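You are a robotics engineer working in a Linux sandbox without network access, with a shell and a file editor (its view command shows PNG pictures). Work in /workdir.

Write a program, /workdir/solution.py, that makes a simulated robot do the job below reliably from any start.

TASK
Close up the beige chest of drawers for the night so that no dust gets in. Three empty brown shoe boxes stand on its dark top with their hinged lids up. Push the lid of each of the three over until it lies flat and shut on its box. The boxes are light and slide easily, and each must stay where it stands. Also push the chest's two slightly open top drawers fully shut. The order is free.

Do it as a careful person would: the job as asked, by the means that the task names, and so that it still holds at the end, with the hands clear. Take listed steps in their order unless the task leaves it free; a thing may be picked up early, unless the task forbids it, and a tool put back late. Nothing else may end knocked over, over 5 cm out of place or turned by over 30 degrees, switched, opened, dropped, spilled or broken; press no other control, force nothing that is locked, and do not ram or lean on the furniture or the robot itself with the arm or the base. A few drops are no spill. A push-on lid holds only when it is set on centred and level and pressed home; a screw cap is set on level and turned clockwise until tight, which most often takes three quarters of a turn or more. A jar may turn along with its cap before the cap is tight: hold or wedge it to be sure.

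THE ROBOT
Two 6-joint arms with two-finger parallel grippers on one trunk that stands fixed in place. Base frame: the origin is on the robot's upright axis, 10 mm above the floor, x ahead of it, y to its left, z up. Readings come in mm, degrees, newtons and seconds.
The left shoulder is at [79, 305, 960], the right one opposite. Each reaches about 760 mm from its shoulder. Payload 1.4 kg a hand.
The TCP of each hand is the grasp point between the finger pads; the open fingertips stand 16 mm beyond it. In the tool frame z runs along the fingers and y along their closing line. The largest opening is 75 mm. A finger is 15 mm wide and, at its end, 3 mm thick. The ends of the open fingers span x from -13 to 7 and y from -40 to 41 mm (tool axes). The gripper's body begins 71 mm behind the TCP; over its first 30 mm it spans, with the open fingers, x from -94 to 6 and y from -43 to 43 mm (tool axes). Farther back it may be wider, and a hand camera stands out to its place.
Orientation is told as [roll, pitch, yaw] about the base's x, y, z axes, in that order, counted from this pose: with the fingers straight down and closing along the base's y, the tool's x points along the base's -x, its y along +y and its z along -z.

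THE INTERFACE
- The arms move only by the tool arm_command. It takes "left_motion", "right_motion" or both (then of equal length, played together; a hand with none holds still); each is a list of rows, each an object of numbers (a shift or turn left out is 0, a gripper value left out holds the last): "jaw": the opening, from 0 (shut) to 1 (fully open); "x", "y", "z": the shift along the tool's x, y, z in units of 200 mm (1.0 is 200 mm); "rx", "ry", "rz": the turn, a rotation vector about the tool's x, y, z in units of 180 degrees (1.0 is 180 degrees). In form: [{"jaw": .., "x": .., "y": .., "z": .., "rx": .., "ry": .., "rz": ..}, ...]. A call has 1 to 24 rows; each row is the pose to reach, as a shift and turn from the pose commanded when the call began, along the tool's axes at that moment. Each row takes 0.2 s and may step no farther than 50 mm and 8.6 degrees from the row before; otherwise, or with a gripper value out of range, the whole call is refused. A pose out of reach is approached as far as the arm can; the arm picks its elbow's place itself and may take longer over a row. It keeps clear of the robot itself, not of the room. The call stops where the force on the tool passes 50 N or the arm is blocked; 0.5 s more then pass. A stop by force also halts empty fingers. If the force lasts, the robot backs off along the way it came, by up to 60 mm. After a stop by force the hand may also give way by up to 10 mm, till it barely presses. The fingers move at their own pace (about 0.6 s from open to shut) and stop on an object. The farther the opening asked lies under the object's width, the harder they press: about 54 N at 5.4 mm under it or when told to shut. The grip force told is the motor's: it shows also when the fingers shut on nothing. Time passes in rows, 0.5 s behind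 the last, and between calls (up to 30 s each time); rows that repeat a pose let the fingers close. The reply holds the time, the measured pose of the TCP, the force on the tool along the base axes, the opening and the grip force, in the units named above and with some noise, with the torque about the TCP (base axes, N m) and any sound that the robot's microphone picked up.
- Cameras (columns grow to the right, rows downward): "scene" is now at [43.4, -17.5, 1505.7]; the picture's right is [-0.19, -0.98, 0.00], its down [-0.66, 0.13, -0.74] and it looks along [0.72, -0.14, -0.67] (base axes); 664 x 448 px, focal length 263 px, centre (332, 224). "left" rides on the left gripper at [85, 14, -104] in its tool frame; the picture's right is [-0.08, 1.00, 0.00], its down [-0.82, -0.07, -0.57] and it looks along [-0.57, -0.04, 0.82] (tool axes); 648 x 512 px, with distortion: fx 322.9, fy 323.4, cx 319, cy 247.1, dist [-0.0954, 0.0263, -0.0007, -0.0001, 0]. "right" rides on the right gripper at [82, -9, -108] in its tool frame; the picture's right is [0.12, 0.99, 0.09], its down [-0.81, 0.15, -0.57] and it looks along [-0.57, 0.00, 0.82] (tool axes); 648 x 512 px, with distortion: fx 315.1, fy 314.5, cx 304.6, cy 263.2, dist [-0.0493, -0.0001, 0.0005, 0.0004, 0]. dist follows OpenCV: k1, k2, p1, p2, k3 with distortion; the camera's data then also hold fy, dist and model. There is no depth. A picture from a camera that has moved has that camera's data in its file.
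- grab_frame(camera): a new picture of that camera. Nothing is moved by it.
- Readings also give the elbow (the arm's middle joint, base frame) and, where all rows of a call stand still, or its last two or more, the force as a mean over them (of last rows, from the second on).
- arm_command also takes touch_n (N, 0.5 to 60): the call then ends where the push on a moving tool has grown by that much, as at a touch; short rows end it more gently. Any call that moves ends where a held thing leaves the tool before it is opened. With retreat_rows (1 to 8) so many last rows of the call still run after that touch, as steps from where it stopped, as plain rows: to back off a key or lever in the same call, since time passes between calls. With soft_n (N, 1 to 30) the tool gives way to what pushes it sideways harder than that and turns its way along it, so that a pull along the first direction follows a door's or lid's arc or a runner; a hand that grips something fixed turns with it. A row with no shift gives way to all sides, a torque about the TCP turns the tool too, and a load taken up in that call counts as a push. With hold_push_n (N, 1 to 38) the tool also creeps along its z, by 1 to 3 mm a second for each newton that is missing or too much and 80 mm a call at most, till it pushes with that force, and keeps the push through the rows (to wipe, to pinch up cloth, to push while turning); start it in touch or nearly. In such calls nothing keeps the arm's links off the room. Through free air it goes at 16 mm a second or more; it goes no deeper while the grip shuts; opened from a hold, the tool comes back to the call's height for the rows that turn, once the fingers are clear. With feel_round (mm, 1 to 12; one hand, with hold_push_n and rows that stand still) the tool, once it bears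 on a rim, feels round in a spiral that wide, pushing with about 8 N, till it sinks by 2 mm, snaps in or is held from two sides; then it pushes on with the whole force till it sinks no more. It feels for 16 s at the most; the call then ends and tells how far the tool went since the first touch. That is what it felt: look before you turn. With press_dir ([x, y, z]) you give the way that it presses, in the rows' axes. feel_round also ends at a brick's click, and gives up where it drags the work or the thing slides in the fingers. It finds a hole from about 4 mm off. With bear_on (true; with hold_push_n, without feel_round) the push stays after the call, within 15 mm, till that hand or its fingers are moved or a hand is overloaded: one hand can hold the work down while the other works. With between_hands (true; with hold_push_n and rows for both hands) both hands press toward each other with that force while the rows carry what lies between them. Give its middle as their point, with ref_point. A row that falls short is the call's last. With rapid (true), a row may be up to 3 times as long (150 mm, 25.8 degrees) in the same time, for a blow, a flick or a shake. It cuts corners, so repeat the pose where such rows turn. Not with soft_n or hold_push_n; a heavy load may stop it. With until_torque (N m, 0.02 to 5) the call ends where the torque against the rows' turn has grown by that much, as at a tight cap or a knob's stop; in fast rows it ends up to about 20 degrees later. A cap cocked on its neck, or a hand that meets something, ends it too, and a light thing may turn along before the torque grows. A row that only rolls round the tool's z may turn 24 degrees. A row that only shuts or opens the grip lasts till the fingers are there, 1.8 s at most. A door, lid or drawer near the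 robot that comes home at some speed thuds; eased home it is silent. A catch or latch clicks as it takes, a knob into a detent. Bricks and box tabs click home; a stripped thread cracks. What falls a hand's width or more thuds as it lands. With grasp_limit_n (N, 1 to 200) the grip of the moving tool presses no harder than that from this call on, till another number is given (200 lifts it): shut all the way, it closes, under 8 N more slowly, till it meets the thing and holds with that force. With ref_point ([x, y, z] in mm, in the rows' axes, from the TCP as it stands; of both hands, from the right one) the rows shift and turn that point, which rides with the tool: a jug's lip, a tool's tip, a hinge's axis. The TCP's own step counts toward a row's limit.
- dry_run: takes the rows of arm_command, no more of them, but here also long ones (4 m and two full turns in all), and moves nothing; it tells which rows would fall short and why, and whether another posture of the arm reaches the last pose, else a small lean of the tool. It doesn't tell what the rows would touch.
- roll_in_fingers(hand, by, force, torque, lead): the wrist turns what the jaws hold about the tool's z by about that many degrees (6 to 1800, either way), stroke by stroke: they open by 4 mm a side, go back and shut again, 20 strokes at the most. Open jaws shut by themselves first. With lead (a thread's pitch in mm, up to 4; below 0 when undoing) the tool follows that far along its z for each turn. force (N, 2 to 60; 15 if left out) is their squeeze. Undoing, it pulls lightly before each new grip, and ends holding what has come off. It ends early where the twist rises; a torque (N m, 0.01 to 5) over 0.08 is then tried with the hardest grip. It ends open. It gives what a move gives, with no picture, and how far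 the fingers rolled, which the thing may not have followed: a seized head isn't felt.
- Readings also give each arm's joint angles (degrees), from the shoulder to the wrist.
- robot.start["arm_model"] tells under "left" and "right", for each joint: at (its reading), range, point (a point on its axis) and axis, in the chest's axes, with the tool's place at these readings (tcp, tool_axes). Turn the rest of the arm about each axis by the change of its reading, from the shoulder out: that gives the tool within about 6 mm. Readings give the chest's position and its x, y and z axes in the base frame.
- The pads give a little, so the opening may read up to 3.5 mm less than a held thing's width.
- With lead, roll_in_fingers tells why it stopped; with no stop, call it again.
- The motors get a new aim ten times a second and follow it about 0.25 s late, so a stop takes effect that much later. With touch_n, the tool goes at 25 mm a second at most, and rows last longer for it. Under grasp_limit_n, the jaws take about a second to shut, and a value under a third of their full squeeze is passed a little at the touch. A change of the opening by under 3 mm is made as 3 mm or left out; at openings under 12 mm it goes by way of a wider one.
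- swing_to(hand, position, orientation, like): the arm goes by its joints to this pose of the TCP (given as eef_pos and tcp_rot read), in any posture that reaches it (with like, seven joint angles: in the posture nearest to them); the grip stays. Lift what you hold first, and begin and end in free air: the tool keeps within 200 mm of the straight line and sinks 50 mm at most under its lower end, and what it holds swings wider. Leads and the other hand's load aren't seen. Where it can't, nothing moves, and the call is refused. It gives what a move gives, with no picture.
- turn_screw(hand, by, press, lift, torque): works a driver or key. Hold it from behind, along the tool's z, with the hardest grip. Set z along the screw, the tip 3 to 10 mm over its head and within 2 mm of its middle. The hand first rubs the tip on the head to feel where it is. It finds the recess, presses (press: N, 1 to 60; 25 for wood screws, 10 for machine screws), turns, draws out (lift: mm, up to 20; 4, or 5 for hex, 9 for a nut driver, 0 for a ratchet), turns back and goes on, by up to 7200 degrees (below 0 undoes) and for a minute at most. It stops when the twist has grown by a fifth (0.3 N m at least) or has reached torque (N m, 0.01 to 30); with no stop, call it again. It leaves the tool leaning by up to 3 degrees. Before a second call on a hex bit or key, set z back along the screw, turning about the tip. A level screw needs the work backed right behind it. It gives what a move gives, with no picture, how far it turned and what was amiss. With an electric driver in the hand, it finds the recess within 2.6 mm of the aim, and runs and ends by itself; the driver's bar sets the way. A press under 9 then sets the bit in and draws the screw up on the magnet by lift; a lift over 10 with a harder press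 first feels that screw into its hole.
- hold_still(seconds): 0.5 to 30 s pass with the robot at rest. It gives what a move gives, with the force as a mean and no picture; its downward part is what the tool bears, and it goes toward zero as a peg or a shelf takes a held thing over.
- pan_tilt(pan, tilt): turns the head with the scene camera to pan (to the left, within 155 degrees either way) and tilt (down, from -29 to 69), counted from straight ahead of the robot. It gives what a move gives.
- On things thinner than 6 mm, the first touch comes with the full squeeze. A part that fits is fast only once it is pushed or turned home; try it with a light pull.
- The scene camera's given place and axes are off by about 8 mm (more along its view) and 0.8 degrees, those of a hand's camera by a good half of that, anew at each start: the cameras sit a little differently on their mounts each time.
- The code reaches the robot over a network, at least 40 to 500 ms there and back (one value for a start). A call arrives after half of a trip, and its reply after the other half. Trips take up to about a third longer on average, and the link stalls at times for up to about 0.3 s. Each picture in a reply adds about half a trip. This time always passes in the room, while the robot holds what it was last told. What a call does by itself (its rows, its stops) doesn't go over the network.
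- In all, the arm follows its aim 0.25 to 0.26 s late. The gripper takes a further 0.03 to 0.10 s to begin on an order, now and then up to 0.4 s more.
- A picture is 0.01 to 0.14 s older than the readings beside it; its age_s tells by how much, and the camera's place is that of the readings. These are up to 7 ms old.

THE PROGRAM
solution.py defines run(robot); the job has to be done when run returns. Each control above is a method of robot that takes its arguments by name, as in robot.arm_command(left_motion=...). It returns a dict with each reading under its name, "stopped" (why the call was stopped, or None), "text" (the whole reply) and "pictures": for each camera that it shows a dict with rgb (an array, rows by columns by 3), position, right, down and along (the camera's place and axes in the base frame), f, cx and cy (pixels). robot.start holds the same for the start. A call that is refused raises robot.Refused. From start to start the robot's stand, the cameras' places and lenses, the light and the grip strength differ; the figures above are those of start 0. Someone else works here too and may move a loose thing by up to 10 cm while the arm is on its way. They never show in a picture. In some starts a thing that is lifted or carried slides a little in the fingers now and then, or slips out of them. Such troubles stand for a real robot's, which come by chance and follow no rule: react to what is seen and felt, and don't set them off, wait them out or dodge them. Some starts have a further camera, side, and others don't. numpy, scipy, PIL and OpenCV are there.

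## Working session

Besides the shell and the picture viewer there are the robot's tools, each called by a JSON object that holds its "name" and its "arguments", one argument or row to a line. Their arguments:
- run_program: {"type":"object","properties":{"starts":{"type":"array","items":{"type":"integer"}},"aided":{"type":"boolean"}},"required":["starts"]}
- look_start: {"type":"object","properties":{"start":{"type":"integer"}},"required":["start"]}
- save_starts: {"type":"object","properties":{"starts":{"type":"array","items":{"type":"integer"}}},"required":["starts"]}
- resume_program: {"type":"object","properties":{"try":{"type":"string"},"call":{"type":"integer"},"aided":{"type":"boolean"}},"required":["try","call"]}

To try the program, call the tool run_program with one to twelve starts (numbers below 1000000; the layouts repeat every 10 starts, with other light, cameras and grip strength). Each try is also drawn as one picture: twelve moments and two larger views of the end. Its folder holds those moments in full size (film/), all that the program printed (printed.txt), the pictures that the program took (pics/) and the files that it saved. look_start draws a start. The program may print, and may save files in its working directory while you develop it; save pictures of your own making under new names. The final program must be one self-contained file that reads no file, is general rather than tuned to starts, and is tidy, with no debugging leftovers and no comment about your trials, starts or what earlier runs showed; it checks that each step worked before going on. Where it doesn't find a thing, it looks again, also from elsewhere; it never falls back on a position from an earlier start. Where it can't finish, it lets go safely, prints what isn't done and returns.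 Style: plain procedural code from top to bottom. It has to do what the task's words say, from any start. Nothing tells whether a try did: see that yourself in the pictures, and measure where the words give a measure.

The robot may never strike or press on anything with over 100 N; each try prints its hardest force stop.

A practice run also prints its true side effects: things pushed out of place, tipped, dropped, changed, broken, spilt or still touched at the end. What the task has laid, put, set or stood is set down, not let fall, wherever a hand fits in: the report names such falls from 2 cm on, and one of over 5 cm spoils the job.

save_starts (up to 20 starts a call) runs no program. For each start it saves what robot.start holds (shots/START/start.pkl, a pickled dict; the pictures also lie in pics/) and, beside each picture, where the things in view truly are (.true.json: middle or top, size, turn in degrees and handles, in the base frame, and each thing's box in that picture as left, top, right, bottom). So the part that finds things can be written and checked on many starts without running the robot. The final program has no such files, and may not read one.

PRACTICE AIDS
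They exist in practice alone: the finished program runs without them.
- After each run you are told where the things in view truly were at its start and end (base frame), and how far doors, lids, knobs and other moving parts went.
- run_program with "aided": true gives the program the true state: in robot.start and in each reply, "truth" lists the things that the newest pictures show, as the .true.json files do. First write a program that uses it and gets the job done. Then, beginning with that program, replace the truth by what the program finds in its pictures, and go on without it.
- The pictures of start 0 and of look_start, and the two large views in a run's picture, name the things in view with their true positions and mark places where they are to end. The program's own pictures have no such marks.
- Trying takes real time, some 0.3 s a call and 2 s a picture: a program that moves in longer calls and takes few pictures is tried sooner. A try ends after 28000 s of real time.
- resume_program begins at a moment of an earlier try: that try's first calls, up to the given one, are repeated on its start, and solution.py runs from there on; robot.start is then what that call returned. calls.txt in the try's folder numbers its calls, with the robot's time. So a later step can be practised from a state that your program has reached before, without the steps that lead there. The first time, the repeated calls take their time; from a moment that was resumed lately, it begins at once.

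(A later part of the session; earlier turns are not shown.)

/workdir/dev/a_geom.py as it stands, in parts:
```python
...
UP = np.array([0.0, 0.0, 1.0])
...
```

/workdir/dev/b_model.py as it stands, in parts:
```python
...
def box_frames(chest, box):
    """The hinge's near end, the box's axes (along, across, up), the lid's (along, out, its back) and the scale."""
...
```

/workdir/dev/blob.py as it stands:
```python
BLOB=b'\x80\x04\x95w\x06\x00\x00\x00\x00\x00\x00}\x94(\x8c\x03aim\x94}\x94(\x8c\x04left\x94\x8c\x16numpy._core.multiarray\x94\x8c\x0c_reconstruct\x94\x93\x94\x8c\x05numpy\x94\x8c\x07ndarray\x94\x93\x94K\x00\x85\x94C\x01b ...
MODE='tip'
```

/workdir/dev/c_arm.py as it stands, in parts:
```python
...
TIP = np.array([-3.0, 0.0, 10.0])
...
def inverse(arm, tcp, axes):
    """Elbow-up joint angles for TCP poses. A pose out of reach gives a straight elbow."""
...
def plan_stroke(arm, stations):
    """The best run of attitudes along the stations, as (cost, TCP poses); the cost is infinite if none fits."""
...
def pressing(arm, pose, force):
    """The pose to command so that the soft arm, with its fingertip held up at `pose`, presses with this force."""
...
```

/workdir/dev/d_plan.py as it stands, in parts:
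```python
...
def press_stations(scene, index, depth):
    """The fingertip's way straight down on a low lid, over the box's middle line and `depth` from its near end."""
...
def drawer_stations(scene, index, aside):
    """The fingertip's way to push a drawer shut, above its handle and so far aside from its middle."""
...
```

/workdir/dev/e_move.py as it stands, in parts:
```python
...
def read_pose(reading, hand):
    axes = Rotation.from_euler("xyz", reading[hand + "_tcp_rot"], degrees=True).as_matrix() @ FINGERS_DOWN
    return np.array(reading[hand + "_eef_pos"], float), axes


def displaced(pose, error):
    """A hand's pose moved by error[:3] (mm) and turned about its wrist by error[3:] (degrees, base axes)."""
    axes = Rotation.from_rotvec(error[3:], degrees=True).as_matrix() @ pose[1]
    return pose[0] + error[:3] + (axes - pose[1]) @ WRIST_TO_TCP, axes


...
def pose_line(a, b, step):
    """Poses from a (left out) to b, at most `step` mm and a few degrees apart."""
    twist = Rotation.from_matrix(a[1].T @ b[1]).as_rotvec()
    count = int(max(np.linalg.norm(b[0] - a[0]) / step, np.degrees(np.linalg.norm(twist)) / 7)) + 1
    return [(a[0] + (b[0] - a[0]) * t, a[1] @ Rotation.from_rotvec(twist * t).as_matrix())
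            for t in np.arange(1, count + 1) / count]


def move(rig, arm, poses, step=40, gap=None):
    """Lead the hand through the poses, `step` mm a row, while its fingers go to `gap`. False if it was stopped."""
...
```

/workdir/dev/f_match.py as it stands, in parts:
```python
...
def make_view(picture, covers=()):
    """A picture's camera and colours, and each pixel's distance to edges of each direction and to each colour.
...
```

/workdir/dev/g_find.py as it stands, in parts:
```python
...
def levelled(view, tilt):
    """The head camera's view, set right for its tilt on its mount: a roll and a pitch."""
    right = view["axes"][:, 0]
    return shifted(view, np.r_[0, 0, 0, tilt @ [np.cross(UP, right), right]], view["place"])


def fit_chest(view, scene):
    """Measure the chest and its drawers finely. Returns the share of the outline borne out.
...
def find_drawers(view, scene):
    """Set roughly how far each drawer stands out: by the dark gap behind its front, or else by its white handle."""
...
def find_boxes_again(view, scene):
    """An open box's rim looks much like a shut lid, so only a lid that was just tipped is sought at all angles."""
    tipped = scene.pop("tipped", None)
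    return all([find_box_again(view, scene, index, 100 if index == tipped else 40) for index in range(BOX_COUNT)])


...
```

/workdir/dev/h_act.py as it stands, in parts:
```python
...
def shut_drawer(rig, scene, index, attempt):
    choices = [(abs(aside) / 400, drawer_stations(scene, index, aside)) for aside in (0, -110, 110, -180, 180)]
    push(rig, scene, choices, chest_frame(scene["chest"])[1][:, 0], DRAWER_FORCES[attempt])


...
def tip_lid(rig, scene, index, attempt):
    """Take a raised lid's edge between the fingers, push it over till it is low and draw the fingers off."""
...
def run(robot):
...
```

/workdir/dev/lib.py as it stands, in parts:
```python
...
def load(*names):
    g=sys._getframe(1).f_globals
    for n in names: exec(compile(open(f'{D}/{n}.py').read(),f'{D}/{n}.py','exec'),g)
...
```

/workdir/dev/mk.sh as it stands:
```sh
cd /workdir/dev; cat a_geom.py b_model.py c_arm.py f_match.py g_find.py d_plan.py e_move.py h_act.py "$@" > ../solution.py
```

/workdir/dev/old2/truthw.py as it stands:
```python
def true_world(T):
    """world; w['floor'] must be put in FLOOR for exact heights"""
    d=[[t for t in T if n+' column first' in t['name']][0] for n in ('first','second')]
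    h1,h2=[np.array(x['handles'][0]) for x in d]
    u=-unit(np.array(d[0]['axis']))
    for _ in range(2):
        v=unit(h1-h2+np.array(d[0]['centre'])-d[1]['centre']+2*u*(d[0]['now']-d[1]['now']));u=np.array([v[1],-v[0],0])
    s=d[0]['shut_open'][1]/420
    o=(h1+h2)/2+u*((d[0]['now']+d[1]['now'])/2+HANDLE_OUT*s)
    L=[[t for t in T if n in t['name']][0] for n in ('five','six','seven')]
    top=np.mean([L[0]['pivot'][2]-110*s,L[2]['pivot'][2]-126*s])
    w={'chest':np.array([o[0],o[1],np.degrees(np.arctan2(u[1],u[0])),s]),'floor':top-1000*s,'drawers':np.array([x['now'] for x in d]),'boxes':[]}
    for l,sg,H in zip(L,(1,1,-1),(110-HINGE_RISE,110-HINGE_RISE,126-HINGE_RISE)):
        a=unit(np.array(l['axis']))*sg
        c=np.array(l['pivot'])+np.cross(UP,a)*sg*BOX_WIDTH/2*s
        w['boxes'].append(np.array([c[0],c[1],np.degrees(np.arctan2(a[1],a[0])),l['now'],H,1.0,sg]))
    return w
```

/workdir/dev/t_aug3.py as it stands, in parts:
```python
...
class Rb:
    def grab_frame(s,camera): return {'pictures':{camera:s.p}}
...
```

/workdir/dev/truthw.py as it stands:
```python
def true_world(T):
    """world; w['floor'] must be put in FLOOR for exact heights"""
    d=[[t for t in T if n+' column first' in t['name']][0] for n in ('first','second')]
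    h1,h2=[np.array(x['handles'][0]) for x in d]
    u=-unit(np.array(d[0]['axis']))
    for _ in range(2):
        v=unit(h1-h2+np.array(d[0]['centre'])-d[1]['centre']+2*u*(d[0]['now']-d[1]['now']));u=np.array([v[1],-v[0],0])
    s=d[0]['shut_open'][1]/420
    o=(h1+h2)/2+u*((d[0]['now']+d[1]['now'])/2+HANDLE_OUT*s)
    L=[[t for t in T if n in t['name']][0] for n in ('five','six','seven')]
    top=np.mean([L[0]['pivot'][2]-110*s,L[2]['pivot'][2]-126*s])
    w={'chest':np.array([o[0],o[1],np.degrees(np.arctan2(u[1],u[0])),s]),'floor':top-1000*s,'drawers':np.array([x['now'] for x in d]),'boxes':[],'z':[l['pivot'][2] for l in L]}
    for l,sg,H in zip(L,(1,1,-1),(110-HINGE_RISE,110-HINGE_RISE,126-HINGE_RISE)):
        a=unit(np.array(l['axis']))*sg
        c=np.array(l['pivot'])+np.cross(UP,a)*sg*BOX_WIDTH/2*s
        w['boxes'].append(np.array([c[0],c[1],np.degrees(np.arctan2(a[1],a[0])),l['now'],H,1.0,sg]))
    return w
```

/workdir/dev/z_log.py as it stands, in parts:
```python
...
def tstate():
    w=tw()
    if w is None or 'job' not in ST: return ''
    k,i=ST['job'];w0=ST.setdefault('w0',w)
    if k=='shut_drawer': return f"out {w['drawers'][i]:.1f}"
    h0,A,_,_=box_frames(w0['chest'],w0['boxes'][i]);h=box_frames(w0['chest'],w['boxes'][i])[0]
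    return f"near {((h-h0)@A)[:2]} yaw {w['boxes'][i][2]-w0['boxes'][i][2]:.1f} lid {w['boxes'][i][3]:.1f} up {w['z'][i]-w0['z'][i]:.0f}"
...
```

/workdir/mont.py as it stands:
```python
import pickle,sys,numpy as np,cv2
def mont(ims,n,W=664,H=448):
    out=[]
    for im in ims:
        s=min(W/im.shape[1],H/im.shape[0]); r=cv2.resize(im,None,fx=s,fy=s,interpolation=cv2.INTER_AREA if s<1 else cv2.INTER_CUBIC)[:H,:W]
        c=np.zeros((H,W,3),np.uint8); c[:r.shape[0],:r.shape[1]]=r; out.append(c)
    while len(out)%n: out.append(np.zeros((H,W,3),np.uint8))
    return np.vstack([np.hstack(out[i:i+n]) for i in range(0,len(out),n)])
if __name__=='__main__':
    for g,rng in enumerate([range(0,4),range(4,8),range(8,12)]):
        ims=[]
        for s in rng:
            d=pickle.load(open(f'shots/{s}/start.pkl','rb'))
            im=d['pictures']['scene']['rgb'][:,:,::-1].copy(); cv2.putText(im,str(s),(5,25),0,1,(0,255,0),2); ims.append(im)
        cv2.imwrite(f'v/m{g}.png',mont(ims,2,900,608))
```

```bash
cd /workdir/dev; cat lib.py; cat > t_p3777.py <<'E'
from lib import *
import pickle
load('a_geom','b_model','c_arm','f_match','g_find','d_plan','e_move','h_act','truthw')
np.set_printoptions(precision=1,suppress=True,linewidth=200)
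def relook(e):
    view,fresh=make_view(e['pic']),copy.deepcopy(e['args'])
    fit_chest(view,fresh);find_drawers(levelled(view,fresh['tilt']),fresh);fit_chest(view,fresh);find_boxes_again(levelled(view,fresh['tilt']),fresh)
    arms=[{"name":n,"side":s,"aim":e['aim'][n],"gap":0.0,"error":e['error'][n]} for n,s in(("left",1),("right",-1))]
    return fresh,arms
L=pickle.load(open('../runs/031_start3777/log.pkl','rb'))
e=L[-2];sc,arms=relook(e);w=true_world(e['truth'])
print(sc['chest'],w['chest'],w['floor']);print(np.array(sc['boxes']));print(np.array(w['boxes']));print(arms[1]['error'])
for d in(135,100,65):
    c,P=plan_stroke(arms[1],press_stations(sc,2,d));print(d,c+(150-d)/80)
    h,A,_,_=box_frames(sc['chest'],sc['boxes'][2])
    for p in P or []: print('  tip',(p[0]+p[1]@TIP-h)@A,'z',(p[1][:,2]@A).round(2).tolist(),'x',(p[1][:,0]@A).round(2).tolist(),inverse(arms[1],*p))
pickle.dump((sc,arms),open('p3777.pkl','wb'))
L=pickle.load(open('../runs/031_start3999/log.pkl','rb'))
e=L[2];sc,arms=relook(e);print(sc['chest'],sc['drawers'])
for a in arms:
    for aside in (0,-110,110,-180,180):
        c,P=plan_stroke(a,drawer_stations(sc,1,aside));print(a['name'],aside,round(c+abs(aside)/400,2),P and inverse(a,*P[0]),P and P[0][0])
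pickle.dump((sc,arms),open('p3999.pkl','wb'))
E
python t_p3777.py
```

```text
import pickle,glob,sys,os,time
D=os.path.dirname(os.path.abspath(__file__))
def load(*names):
    g=sys._getframe(1).f_globals
    for n in names: exec(compile(open(f'{D}/{n}.py').read(),f'{D}/{n}.py','exec'),g)
def logs(pat,tag):
    import re
    for f in sorted(glob.glob(f'{D}/../runs/{pat}/log.pkl')):
        for e in pickle.load(open(f,'rb')):
            if 'pic' in e and re.search(tag,e['tag']):
                e['name']=f.split('/')[-2]+' '+e['tag']; yield e
sys.path.insert(0,D+'/..')
from mont import mont
[ 408.4 -310.    -1.8    1. ] [ 408.7 -313.3   -1.5    1. ] 1.7190476190476147
[[ 577.5  -23.4   -7.4    1.2  108.6    1.     1. ]
 [ 591.5 -328.1    3.    -0.1  107.9    1.     1. ]
 [ 574.  -596.    -2.8   35.1  123.6    1.    -1. ]]
[[ 576.4  -26.6   -6.9   -0.   108.     1.     1. ]
 [ 590.8 -329.1    3.4   -0.   108.     1.     1. ]
 [ 573.9 -594.    -2.3   34.6  124.     1.    -1. ]]
[-3.3 -8.8  6.3  3.7  1.1  0.6]
135 2.1326109454785063
  tip [135.  104.6 135.4] z [0.39, 0.92, -0.07] x [0.78, -0.37, -0.5] [-18.4  25.1  49.   22.2 -51.4  65. ]
  tip [135.  104.6  81.4] z [0.38, 0.9, -0.21] x [0.76, -0.43, -0.49] [-19.1  25.   53.   30.6 -49.4  74.4]
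  tip [135.  104.6  41. ] z [0.36, 0.87, -0.34] x [0.73, -0.49, -0.47] [-20.1  28.1  49.6  41.9 -46.   82.1]
  tip [135.  104.6   8. ] z [0.48, 0.74, -0.47] x [0.6, -0.67, -0.44] [-24.3  26.4  54.1  42.8 -31.   78.6]
100 1.0822937800817978
  tip [100.  104.6 135.4] z [0.87, 0.45, -0.21] x [-0.49, 0.72, -0.49] [-27.   15.9  53.9  32.2  -3.  -59.4]
  tip [100.  104.6  81.4] z [0.84, 0.43, -0.34] x [-0.55, 0.69, -0.47] [-27.1  15.8  59.7  34.5  -2.8 -59. ]
  tip [100.  104.6  41. ] z [0.79, 0.4, -0.47] x [-0.6, 0.66, -0.44] [-27.1  19.   57.9  41.2  -2.5 -58.7]
  tip [100.  104.6   8. ] z [0.72, 0.37, -0.59] x [-0.66, 0.64, -0.4] [-27.3  24.4  51.4  50.3  -2.2 -58.4]
65 1.2099294433216818
  tip [ 65.  104.6 135.4] z [0.87, 0.45, -0.21] x [-0.18, -0.1, -0.98] [-35.2  12.8  52.4  36.9   5.1  -1.1]
  tip [ 65.  104.6  81.4] z [0.84, 0.43, -0.34] x [-0.3, -0.16, -0.94] [-35.1  12.7  58.7  38.7   4.8  -1.7]
  tip [ 65.  104.6  41. ] z [0.84, 0.43, -0.34] x [-0.3, -0.16, -0.94] [-35.1   7.7  74.9  27.4   4.8  -1.7]
  tip [ 65.  104.6   8. ] z [0.84, 0.43, -0.34] x [-0.3, -0.16, -0.94] [-35.1   5.4  85.4  19.3   4.8  -1.7]
[414.6  34.3   1.2   1. ] [ 0.5 57.4]
left 0 3.23 [-79.1  55.4  72.9   7.3  61.4  18.1] [ 310.9 -197.6  874.5]
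left -110 5.11 [-78.2  64.7  56.3  -2.4  44.5  19. ] [ 314.7 -300.6  873.7]
left 110 3.52 [-76.7  36.  110.5 -13.9  59.7  21.6] [308.7 -92.1 874.5]
left -180 9.34 [-75.2  69.9  53.5 -18.9  34.4 -28.4] [ 315.4 -368.6  871.8]
left 180 3.67 [-74.4  26.1 129.2 -25.2  57.9  24.5] [307.2 -25.  874.5]
right 0 3.42 [ 56.8   6.9 151.3  -1.4 -59.3 -36.5] [ 311.2 -201.7  877.6]
right -110 5.38 [-39.5  -3.8 167.4 -24.3  74.1 -48.2] [ 314.6 -314.   871.6]
right 110 3.38 [ 65.    5.8 154.7 -27.6 -46.4 -46.1] [ 309.6 -100.9  876.7]
right -180 3.84 [-54.8  10.7 160.8 -27.2  65.1  48.4] [ 314.3 -374.8  876.4]
right 180 3.47 [ 71.3  18.  143.9 -34.8 -55.5 -28. ] [307.2 -33.5 874.5]
```

```bash
cd /workdir/dev; python - <<'E'
open('blob.py','w').write('BLOB=%r\n'%open('p3777.pkl','rb').read())
E
cat > x6.py <<'E'
def _run(robot):
    scene,arms=pickle.loads(BLOB);arm=arms[1]
    rig={"robot":robot,"reading":robot.start,"arms":arms}
    ST.update(rig=rig,job=('press_lid',2),quiet=True)
    poses=plan_stroke(arm,press_stations(scene,2,100))[1]
    arm['aim']=displaced(poses[0],-arm['error'])
    rig['reading']=robot.hold_still(seconds=0.5)
    h,A,_,_=box_frames(scene['chest'],scene['boxes'][2])
    def rep(n):
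        robot.grab_frame(camera='scene')
        if n%2==0: robot.grab_frame(camera='side');robot.grab_frame(camera='right')
        p=displaced(read_pose(rig['reading'],'right'),arm['error'])
        print(n,tstate(),'tip',(p[0]+p[1]@TIP-h)@A,'F',rig['reading']['right_contact_force'])
    rep(0)
    for n,p in enumerate(pose_line(poses[0],poses[1],30)+pose_line(poses[1],poses[2],12)+pose_line(poses[2],poses[3],12)):
        move(rig,arm,[pressing(arm,p,-7/4*UP)],8);rep(n+1)
E
sh mk.sh truthw.py z_log.py blob.py x6.py
```

```text
(no output)
```

{"name": "resume_program", "arguments": {
  "try": "031_start3777",
  "call": 133,
  "aided": true
}}

```text
start 3777: the program ran to its end; ended at 293 s after 30 calls; force stops 0; side effects: open box was pushed out of place; open box lid is still touched; picture: runs/032_start3777/film.png
truly, at the start (base frame, mm): size thirty-five praia box lid middle [594.0, -130.0, 1263.0], turned to 91.8 degrees (shut 0.0, open 165.0); size thirty-seven praia box lid middle [583.0, -514.0, 1277.0], turned to 80.1 degrees (shut 0.0, open 165.0); size thirty-six praia box lid middle [600.0, -424.0, 1263.0], turned to 91.1 degrees (shut 0.0, open 165.0); insole chest second column first drawer middle [579.0, -568.0, 854.0], slid to 61.5 (shut 0.0, open 431.0); insole chest first column first drawer middle [593.0, -68.0, 854.0], slid to 61.5 (shut 0.0, open 431.0); shoe box middle [576.0, -592.0, 1091.0], turned -5.0 degrees; shoe box middle [594.0, -323.0, 1083.0], turned -176.0 degrees; insole middle [560.0, -445.0, 797.0], turned 179.0 degrees; insole middle [557.0, -568.0, 797.0], turned 179.0 degrees; insole middle [574.0, 55.0, 797.0], turned 180.0 degrees; shoe box middle [601.0, -27.0, 1083.0], turned 176.0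 degrees
truly, at the end (base frame, mm): size thirty-five praia box lid middle [579.0, -8.0, 1137.0], turned to -0.0 degrees (shut 0.0, open 165.0); size thirty-seven praia box lid middle [570.0, -674.0, 1204.0], turned to 24.3 degrees (shut 0.0, open 165.0); size thirty-six praia box lid middle [590.0, -310.0, 1137.0], turned to -0.0 degrees (shut 0.0, open 165.0); insole chest second column first drawer middle [641.0, -570.0, 854.0], slid to -0.0 (shut 0.0, open 431.0); insole chest first column first drawer middle [654.0, -70.0, 854.0], slid to -0.0 (shut 0.0, open 431.0); shoe box middle [568.0, -664.0, 1091.0], turned 11.0 degrees; shoe box middle [591.0, -329.0, 1083.0], turned -177.0 degrees
truly, parts that move: size thirty-five praia box lid turns from 0 (shut) to 165 (open) degrees: 91.8 at the start, -0 to 91.8 on the way, -0 at the end; size thirty-seven praia box lid turns from 0 (shut) to 165 (open) degrees: 80.1 at the start, 24.3 to 80.1 on the way, 24.3 at the end; size thirty-six praia box lid turns from 0 (shut) to 165 (open) degrees: 91.1 at the start, -0 to 91.1 on the way, -0 at the end; insole chest second column first drawer slides from 0 (shut) to 431 (open) mm: 61.5 at the start, -0 to 61.5 on the way, -0 at the end; insole chest first column first drawer slides from 0 (shut) to 431 (open) mm: 61.5 at the start, -0 to 61.5 on the way, -0 at the end; insole chest first column second drawer slides from 0 (shut) to 431 (open) mm: 0 at the start, 0 to 0 on the way, 0 at the end; insole chest second column second drawer slides from 0 (shut) to 431 (open) mm: 0 at the start, 0 to 0 on the way, 0 at the end
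0 near [0. 0.] yaw 0.0 lid 34.6 up 0 tip [ 97.  104.9 133.9] F [-4.6, 2.2, -4.1]
1 near [-1.9  2.1] yaw 0.0 lid 34.5 up 0 tip [ 99.1 104.   95.7] F [5.2, -2.6, 6.7]
2 near [-15.2  42. ] yaw 5.7 lid 34.4 up 0 tip [ 98.6 104.1  74.8] F [3.6, -2.7, 5.6]
3 near [-21.   59.5] yaw 8.1 lid 34.4 up 0 tip [ 98.3 103.4  64.8] F [-3.6, 1.8, -1.5]
4 near [-25.6  76.8] yaw 10.3 lid 34.3 up 0 tip [ 98.6 103.   56.9] F [0.6, -1.4, 3.8]
5 near [-25.7  97.1] yaw 12.7 lid 34.3 up 0 tip [ 98.1 102.3  46. ] F [-6.4, 3.5, -5.5]
6 near [-25.2 102.5] yaw 13.3 lid 33.9 up 0 tip [ 98.7 103.1  43.3] F [-0.1, -0.2, 2.3]
7 near [-25.2 102.5] yaw 13.3 lid 33.9 up 0 tip [ 98.7 103.7  42.4] F [-1.8, 2.0, 1.1]
8 near [-23.5 102. ] yaw 12.7 lid 33.5 up 0 tip [100.  104.9  41.5] F [-3.9, 2.6, -0.2]
9 near [-23.  108.5] yaw 13.3 lid 24.3 up 0 tip [102.  106.3  32.8] F [-2.3, 1.4, 1.6]
END [-0. -0.] [-0.  -0.  24.3] moved [ 0.   0.  70.5] yaw [ 0.   0.  13.3]
```

```bash
cd /workdir/runs; ls 032_start3777/pics | grep png | tr '\n' ' '; cat > ../dev/sheet.py <<'E'
import sys,glob
from PIL import Image
d=sys.argv[1];names=sum((sorted(glob.glob(f'/workdir/runs/{d}/pics/{n}.png')) for n in sys.argv[2:]),[]);cols=3
ims=[Image.open(n).convert('RGB').resize((640,450)) for n in names]
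S=Image.new('RGB',(640*cols,450*((len(ims)+cols-1)//cols)))
for i,m in enumerate(ims): S.paste(m,(640*(i%cols),450*(i//cols)))
S.save('/workdir/dev/sheet.png');print(names)
E
python - <<'E'
import glob,subprocess,os
f=lambda c:[os.path.basename(x)[:-4] for x in sorted(glob.glob(f'/workdir/runs/032_start3777/pics/*_{c}.png'))]
s,r,c=f('side')[-5:],f('right')[-5:],f('scene')[-10:]
subprocess.run(['python','/workdir/dev/sheet.py','032_start3777',c[0],s[0],r[0],c[2],s[1],r[1],c[6],s[3],r[3]])
E
```

```text
165_scene.png 166_side.png 167_right.png 169_scene.png 171_scene.png 172_side.png 173_right.png 175_scene.png 177_scene.png 178_side.png 179_right.png 181_scene.png 183_scene.png 184_side.png 185_right.png 187_scene.png 189_scene.png 190_side.png 191_right.png 193_scene.png ['/workdir/runs/032_start3777/pics/165_scene.png', '/workdir/runs/032_start3777/pics/166_side.png', '/workdir/runs/032_start3777/pics/167_right.png', '/workdir/runs/032_start3777/pics/171_scene.png', '/workdir/runs/032_start3777/pics/172_side.png', '/workdir/runs/032_start3777/pics/173_right.png', '/workdir/runs/032_start3777/pics/183_scene.png', '/workdir/runs/032_start3777/pics/184_side.png', '/workdir/runs/032_start3777/pics/185_right.png']
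```

View /workdir/dev/sheet.png

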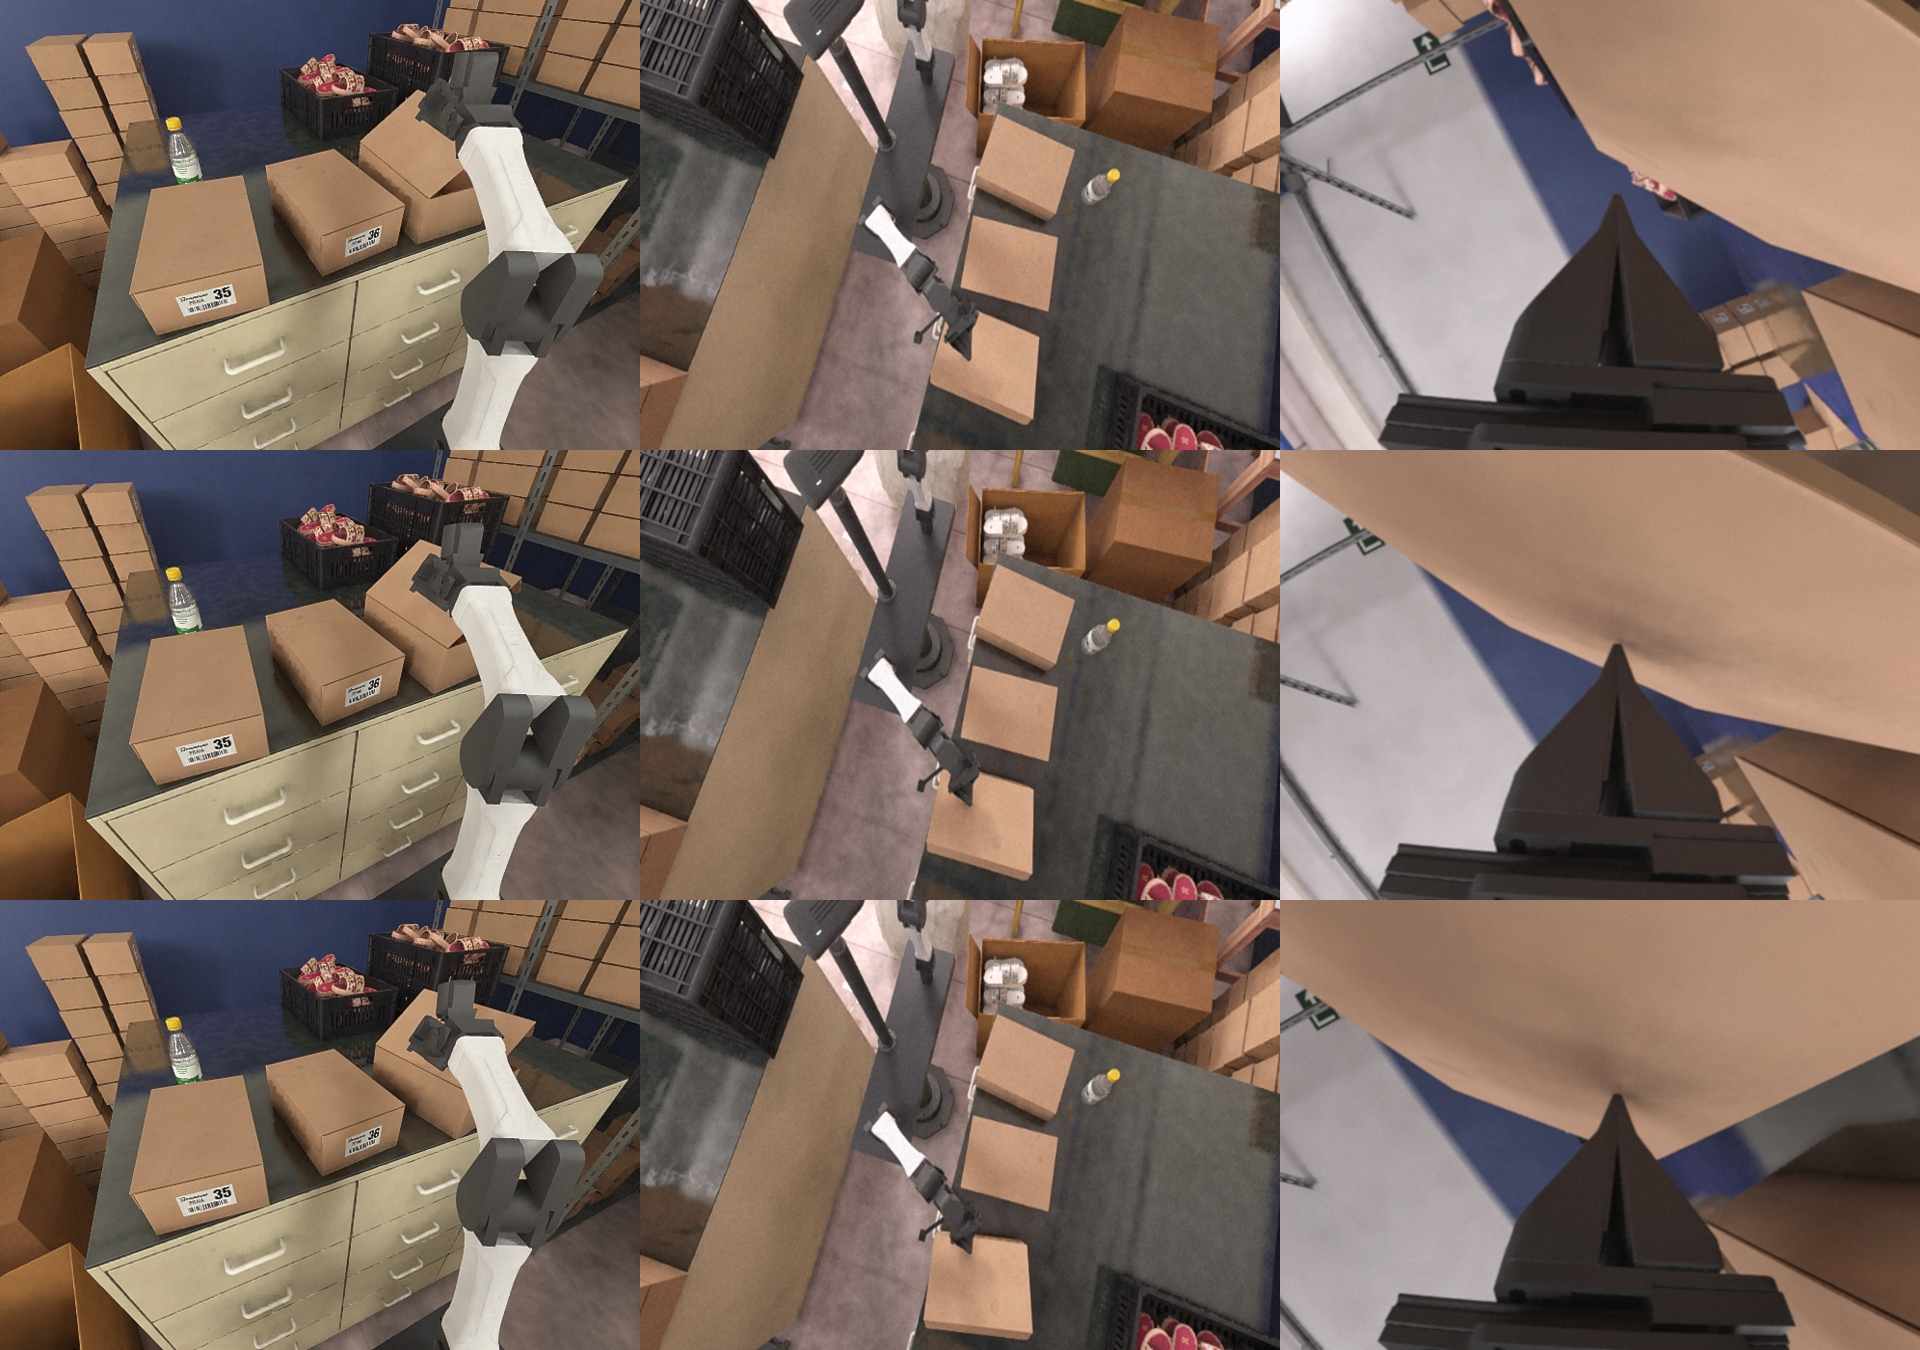

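```bash
cd /workdir/runs; python - <<'E'
import glob,re
for d in sorted(glob.glob('02[589]_*')+glob.glob('031_*')):
    T=open(d+'/trace.txt').read()
    out=[]
    for blk in re.findall(r'^tip_lid.*?^= tip_lid',T,re.S|re.M):
        m=[(float(a),float(g)) for a,g in re.findall(r'mv near .*? lid (\S+) up \S+ gap (\S+)',blk)]
        out.append(' '.join(f'{a:.0f}:{g}' for a,g in m if 0.5<g<15))
    dr=[]
    for blk in re.findall(r'^shut_drawer.*?^= shut_drawer',T,re.S|re.M):
        m=re.findall(r'mv out (\S+) gap \S+ F \[\s*(\S+)',blk)[1:-1]
        dr.append(' '.join(f'{float(o):.0f}/{-float(f):.0f}' for o,f in m))
    print(d,' | '.join(out),'   D',' | '.join(dr))
E
```

```text
025_start0 85:6.6 81:7.0 59:7.0 43:7.3 | 90:6.6 79:6.6 59:7.0 42:7.0 | 93:6.6 80:7.0 60:7.0 41:6.6    D 22/24 14/21 8/24 2/24 -0/32 -0/31 | 2/28 -0/26 -0/30
025_start2010 85:7.6 75:6.1 63:6.1 43:6.3 | 90:6.5 78:6.5 58:6.5 43:6.7 | 93:8.0 71:7.8 60:7.8 43:7.8    D 9/5 -0/22 -0/33 | -0/19 -0/27 -0/28
025_start26 87:8.0 75:7.6 60:7.6 41:7.8 | 86:6.4 79:6.4 58:6.4 43:6.6 | 80:7.6 60:6.8 42:6.6    D -0/11 -0/28 -0/31 | -0/28 -0/30 -0/31
025_start27 85:2.7 74:7.8 51:7.8 39:7.8 | 91:7.4 74:6.2 50:6.2 35:6.2 | 80:7.8 53:6.2 39:6.2    D 4/6 -0/30 -0/34 | 4/6 -0/26 -0/32
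025_start2909 90:7.7 75:7.3 60:6.3 46:6.3 | 102:7.7 81:6.3 57:6.3 41:6.3 | 93:6.3 78:6.6 58:6.6 41:6.6    D 32/16 21/16 9/18 -0/22 -0/32 | 56/23 30/22 0/25 -0/37 -0/38
025_start32 97:6.6 78:6.6 57:6.6 43:6.6 | 85:6.6 78:6.6 56:6.6 40:6.6 | 93:7.7 75:7.7 55:7.7 42:7.7    D -0/23 -0/30 -0/30 | 3/25 -0/28 -0/32
028_start2010 85:7.6 75:7.6 71:7.6 48:7.8 40:7.8 | 90:6.9 80:6.9 65:6.9 51:6.9 39:7.1 | 93:6.5 80:6.7 65:6.5 51:6.7 36:6.7    D 9/6 -0/22 -0/34 -0/33 | -0/19 -0/26 -0/29
028_start26 87:8.0 78:7.6 64:7.4 55:7.6 34:7.0 | 86:6.2 82:6.4 66:6.4 52:6.4 40:6.8 | 80:7.6 65:6.2 52:6.6 37:6.8    D -0/11 -0/28 -0/31 | -0/29 -0/30 -0/31
028_start27 86:7.8 76:7.8 58:7.8 45:7.8 36:7.8 | 91:7.4 74:5.9 59:5.9 44:6.2 32:6.2 | 80:7.8 60:6.2 47:6.2 33:6.2    D 4/4 -0/28 -0/33 | 4/5 -0/26 -0/32
028_start2909 90:7.7 78:7.3 64:7.7 50:7.7 39:5.9 | 102:6.3 81:6.3 67:6.3 50:6.3 37:6.3 | 93:6.6 81:6.6 65:6.6 50:6.6 37:6.6    D 32/16 20/17 9/19 -0/21 -0/32 -0/33 | 57/21 32/19 3/25 -0/36 -0/38
028_start41 97:7.4 77:7.4 69:7.4 51:7.4 35:7.4 | 96:7.4 82:7.4 62:7.8 52:7.8 33:6.2 | 88:8.2 77:7.8 66:8.2 48:8.2 33:8.2    D 2/9 -0/28 -0/32 | 8/14 -0/24 -0/37 -0/36
028_start44 91:6.5 79:6.5 63:6.5 48:6.5 37:6.5 | 89:6.5 80:6.5 62:6.5 48:6.5 36:6.5 | 93:6.8 80:6.8 63:6.8 50:6.8 37:6.8    D 3/4 -0/29 -0/35 | -0/11 -0/33 -0/33
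028_start48 86:7.9 75:7.8 74:7.8 45:7.6 36:7.8 | 96:7.6 82:7.2 68:7.3 43:7.3 36:7.3 | 100:7.6 83:6.8 65:6.8 50:6.8 38:6.8    D 28/26 10/21 -0/32 -0/37 | 49/27 32/18 15/26 -0/29 -0/38 -0/37
028_start53 108:6.2 99:6.2 78:6.2 63:6.2 51:6.2 39:6.2 | 90:6.2 83:6.2 65:6.2 50:6.2 36:6.2 | 92:6.2 79:6.2 64:6.2 50:6.2 37:6.2    D -0/9 -0/30 -0/32 | -0/6 -0/31 -0/35
029_start2010 85:7.6 75:7.6 71:7.6 46:7.8 40:7.8 | 90:6.7 81:6.9 64:6.7 53:6.9 37:6.9 | 92:6.5 80:6.5 65:6.5 50:6.7 37:6.7    D 8/5 -0/22 -0/32 | -0/20 -0/28 -0/30
029_start26 87:7.8 77:7.2 64:7.2 55:7.2 40:7.4 | 86:8.0 77:7.2 66:7.2 53:7.4 38:6.8 | 80:7.8 65:7.4 51:7.4 38:7.6    D -0/11 -0/29 -0/31 | -0/29 -0/28 -0/31
029_start2909 90:7.7 76:7.3 64:7.7 52:7.7 43:7.7 | 102:8.0 74:7.7 70:7.7 53:7.7 32:7.3 | 93:7.3 80:7.3 59:7.3 50:7.3 39:7.3    D 32/16 20/16 9/18 -0/21 -0/34 | 57/23 30/20 0/24 -0/36 -0/38
029_start41 97:7.4 77:7.4 67:7.8 50:7.8 37:7.8 | 96:7.4 82:7.4 65:8.2 47:6.2 35:6.2 | 88:8.2 76:5.9 68:6.2 52:6.2 34:6.2    D 3/10 -0/28 -0/34 | 7/16 -0/26 -0/36
029_start48 86:7.9 75:7.9 74:7.9 45:7.6 39:7.6 | 96:7.6 80:7.3 63:7.6 49:6.1 41:6.3 | 100:7.3 74:7.3 63:7.2 50:7.3 40:7.3    D 28/26 10/21 -0/28 -0/36 -0/36 | 49/24 32/18 16/27 -0/28 -0/38 -0/40
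031_start3222 97:6.6 82:6.9 66:6.9 53:6.9 40:6.9 | 85:7.3 74:7.6 63:6.3 57:6.3 39:6.6 | 93:6.6 85:7.3 67:6.9 51:6.9 40:6.9    D -0/18 -0/30 -0/32 | -0/14 -0/30 -0/32
031_start3777 92:7.4 74:3.1 69:6.7 52:6.7 39:6.7 | 91:7.2 77:7.2 71:7.4 43:6.0 33:6.0 | 80:7.7 68:6.5 53:6.7 38:6.7    D 5/8 -0/27 -0/35 | -0/8 -0/28 -0/30
031_start3999 78:6.2 66:6.5 53:6.8 37:6.8 | 102:7.8 83:6.2 66:6.5 51:6.5 37:6.5 | 93:8.1 77:6.5 69:6.8 51:6.8 38:7.1    D 13/7 -0/19 -0/34 -0/34 | 9/9 -0/30 -0/40 -0/37
```

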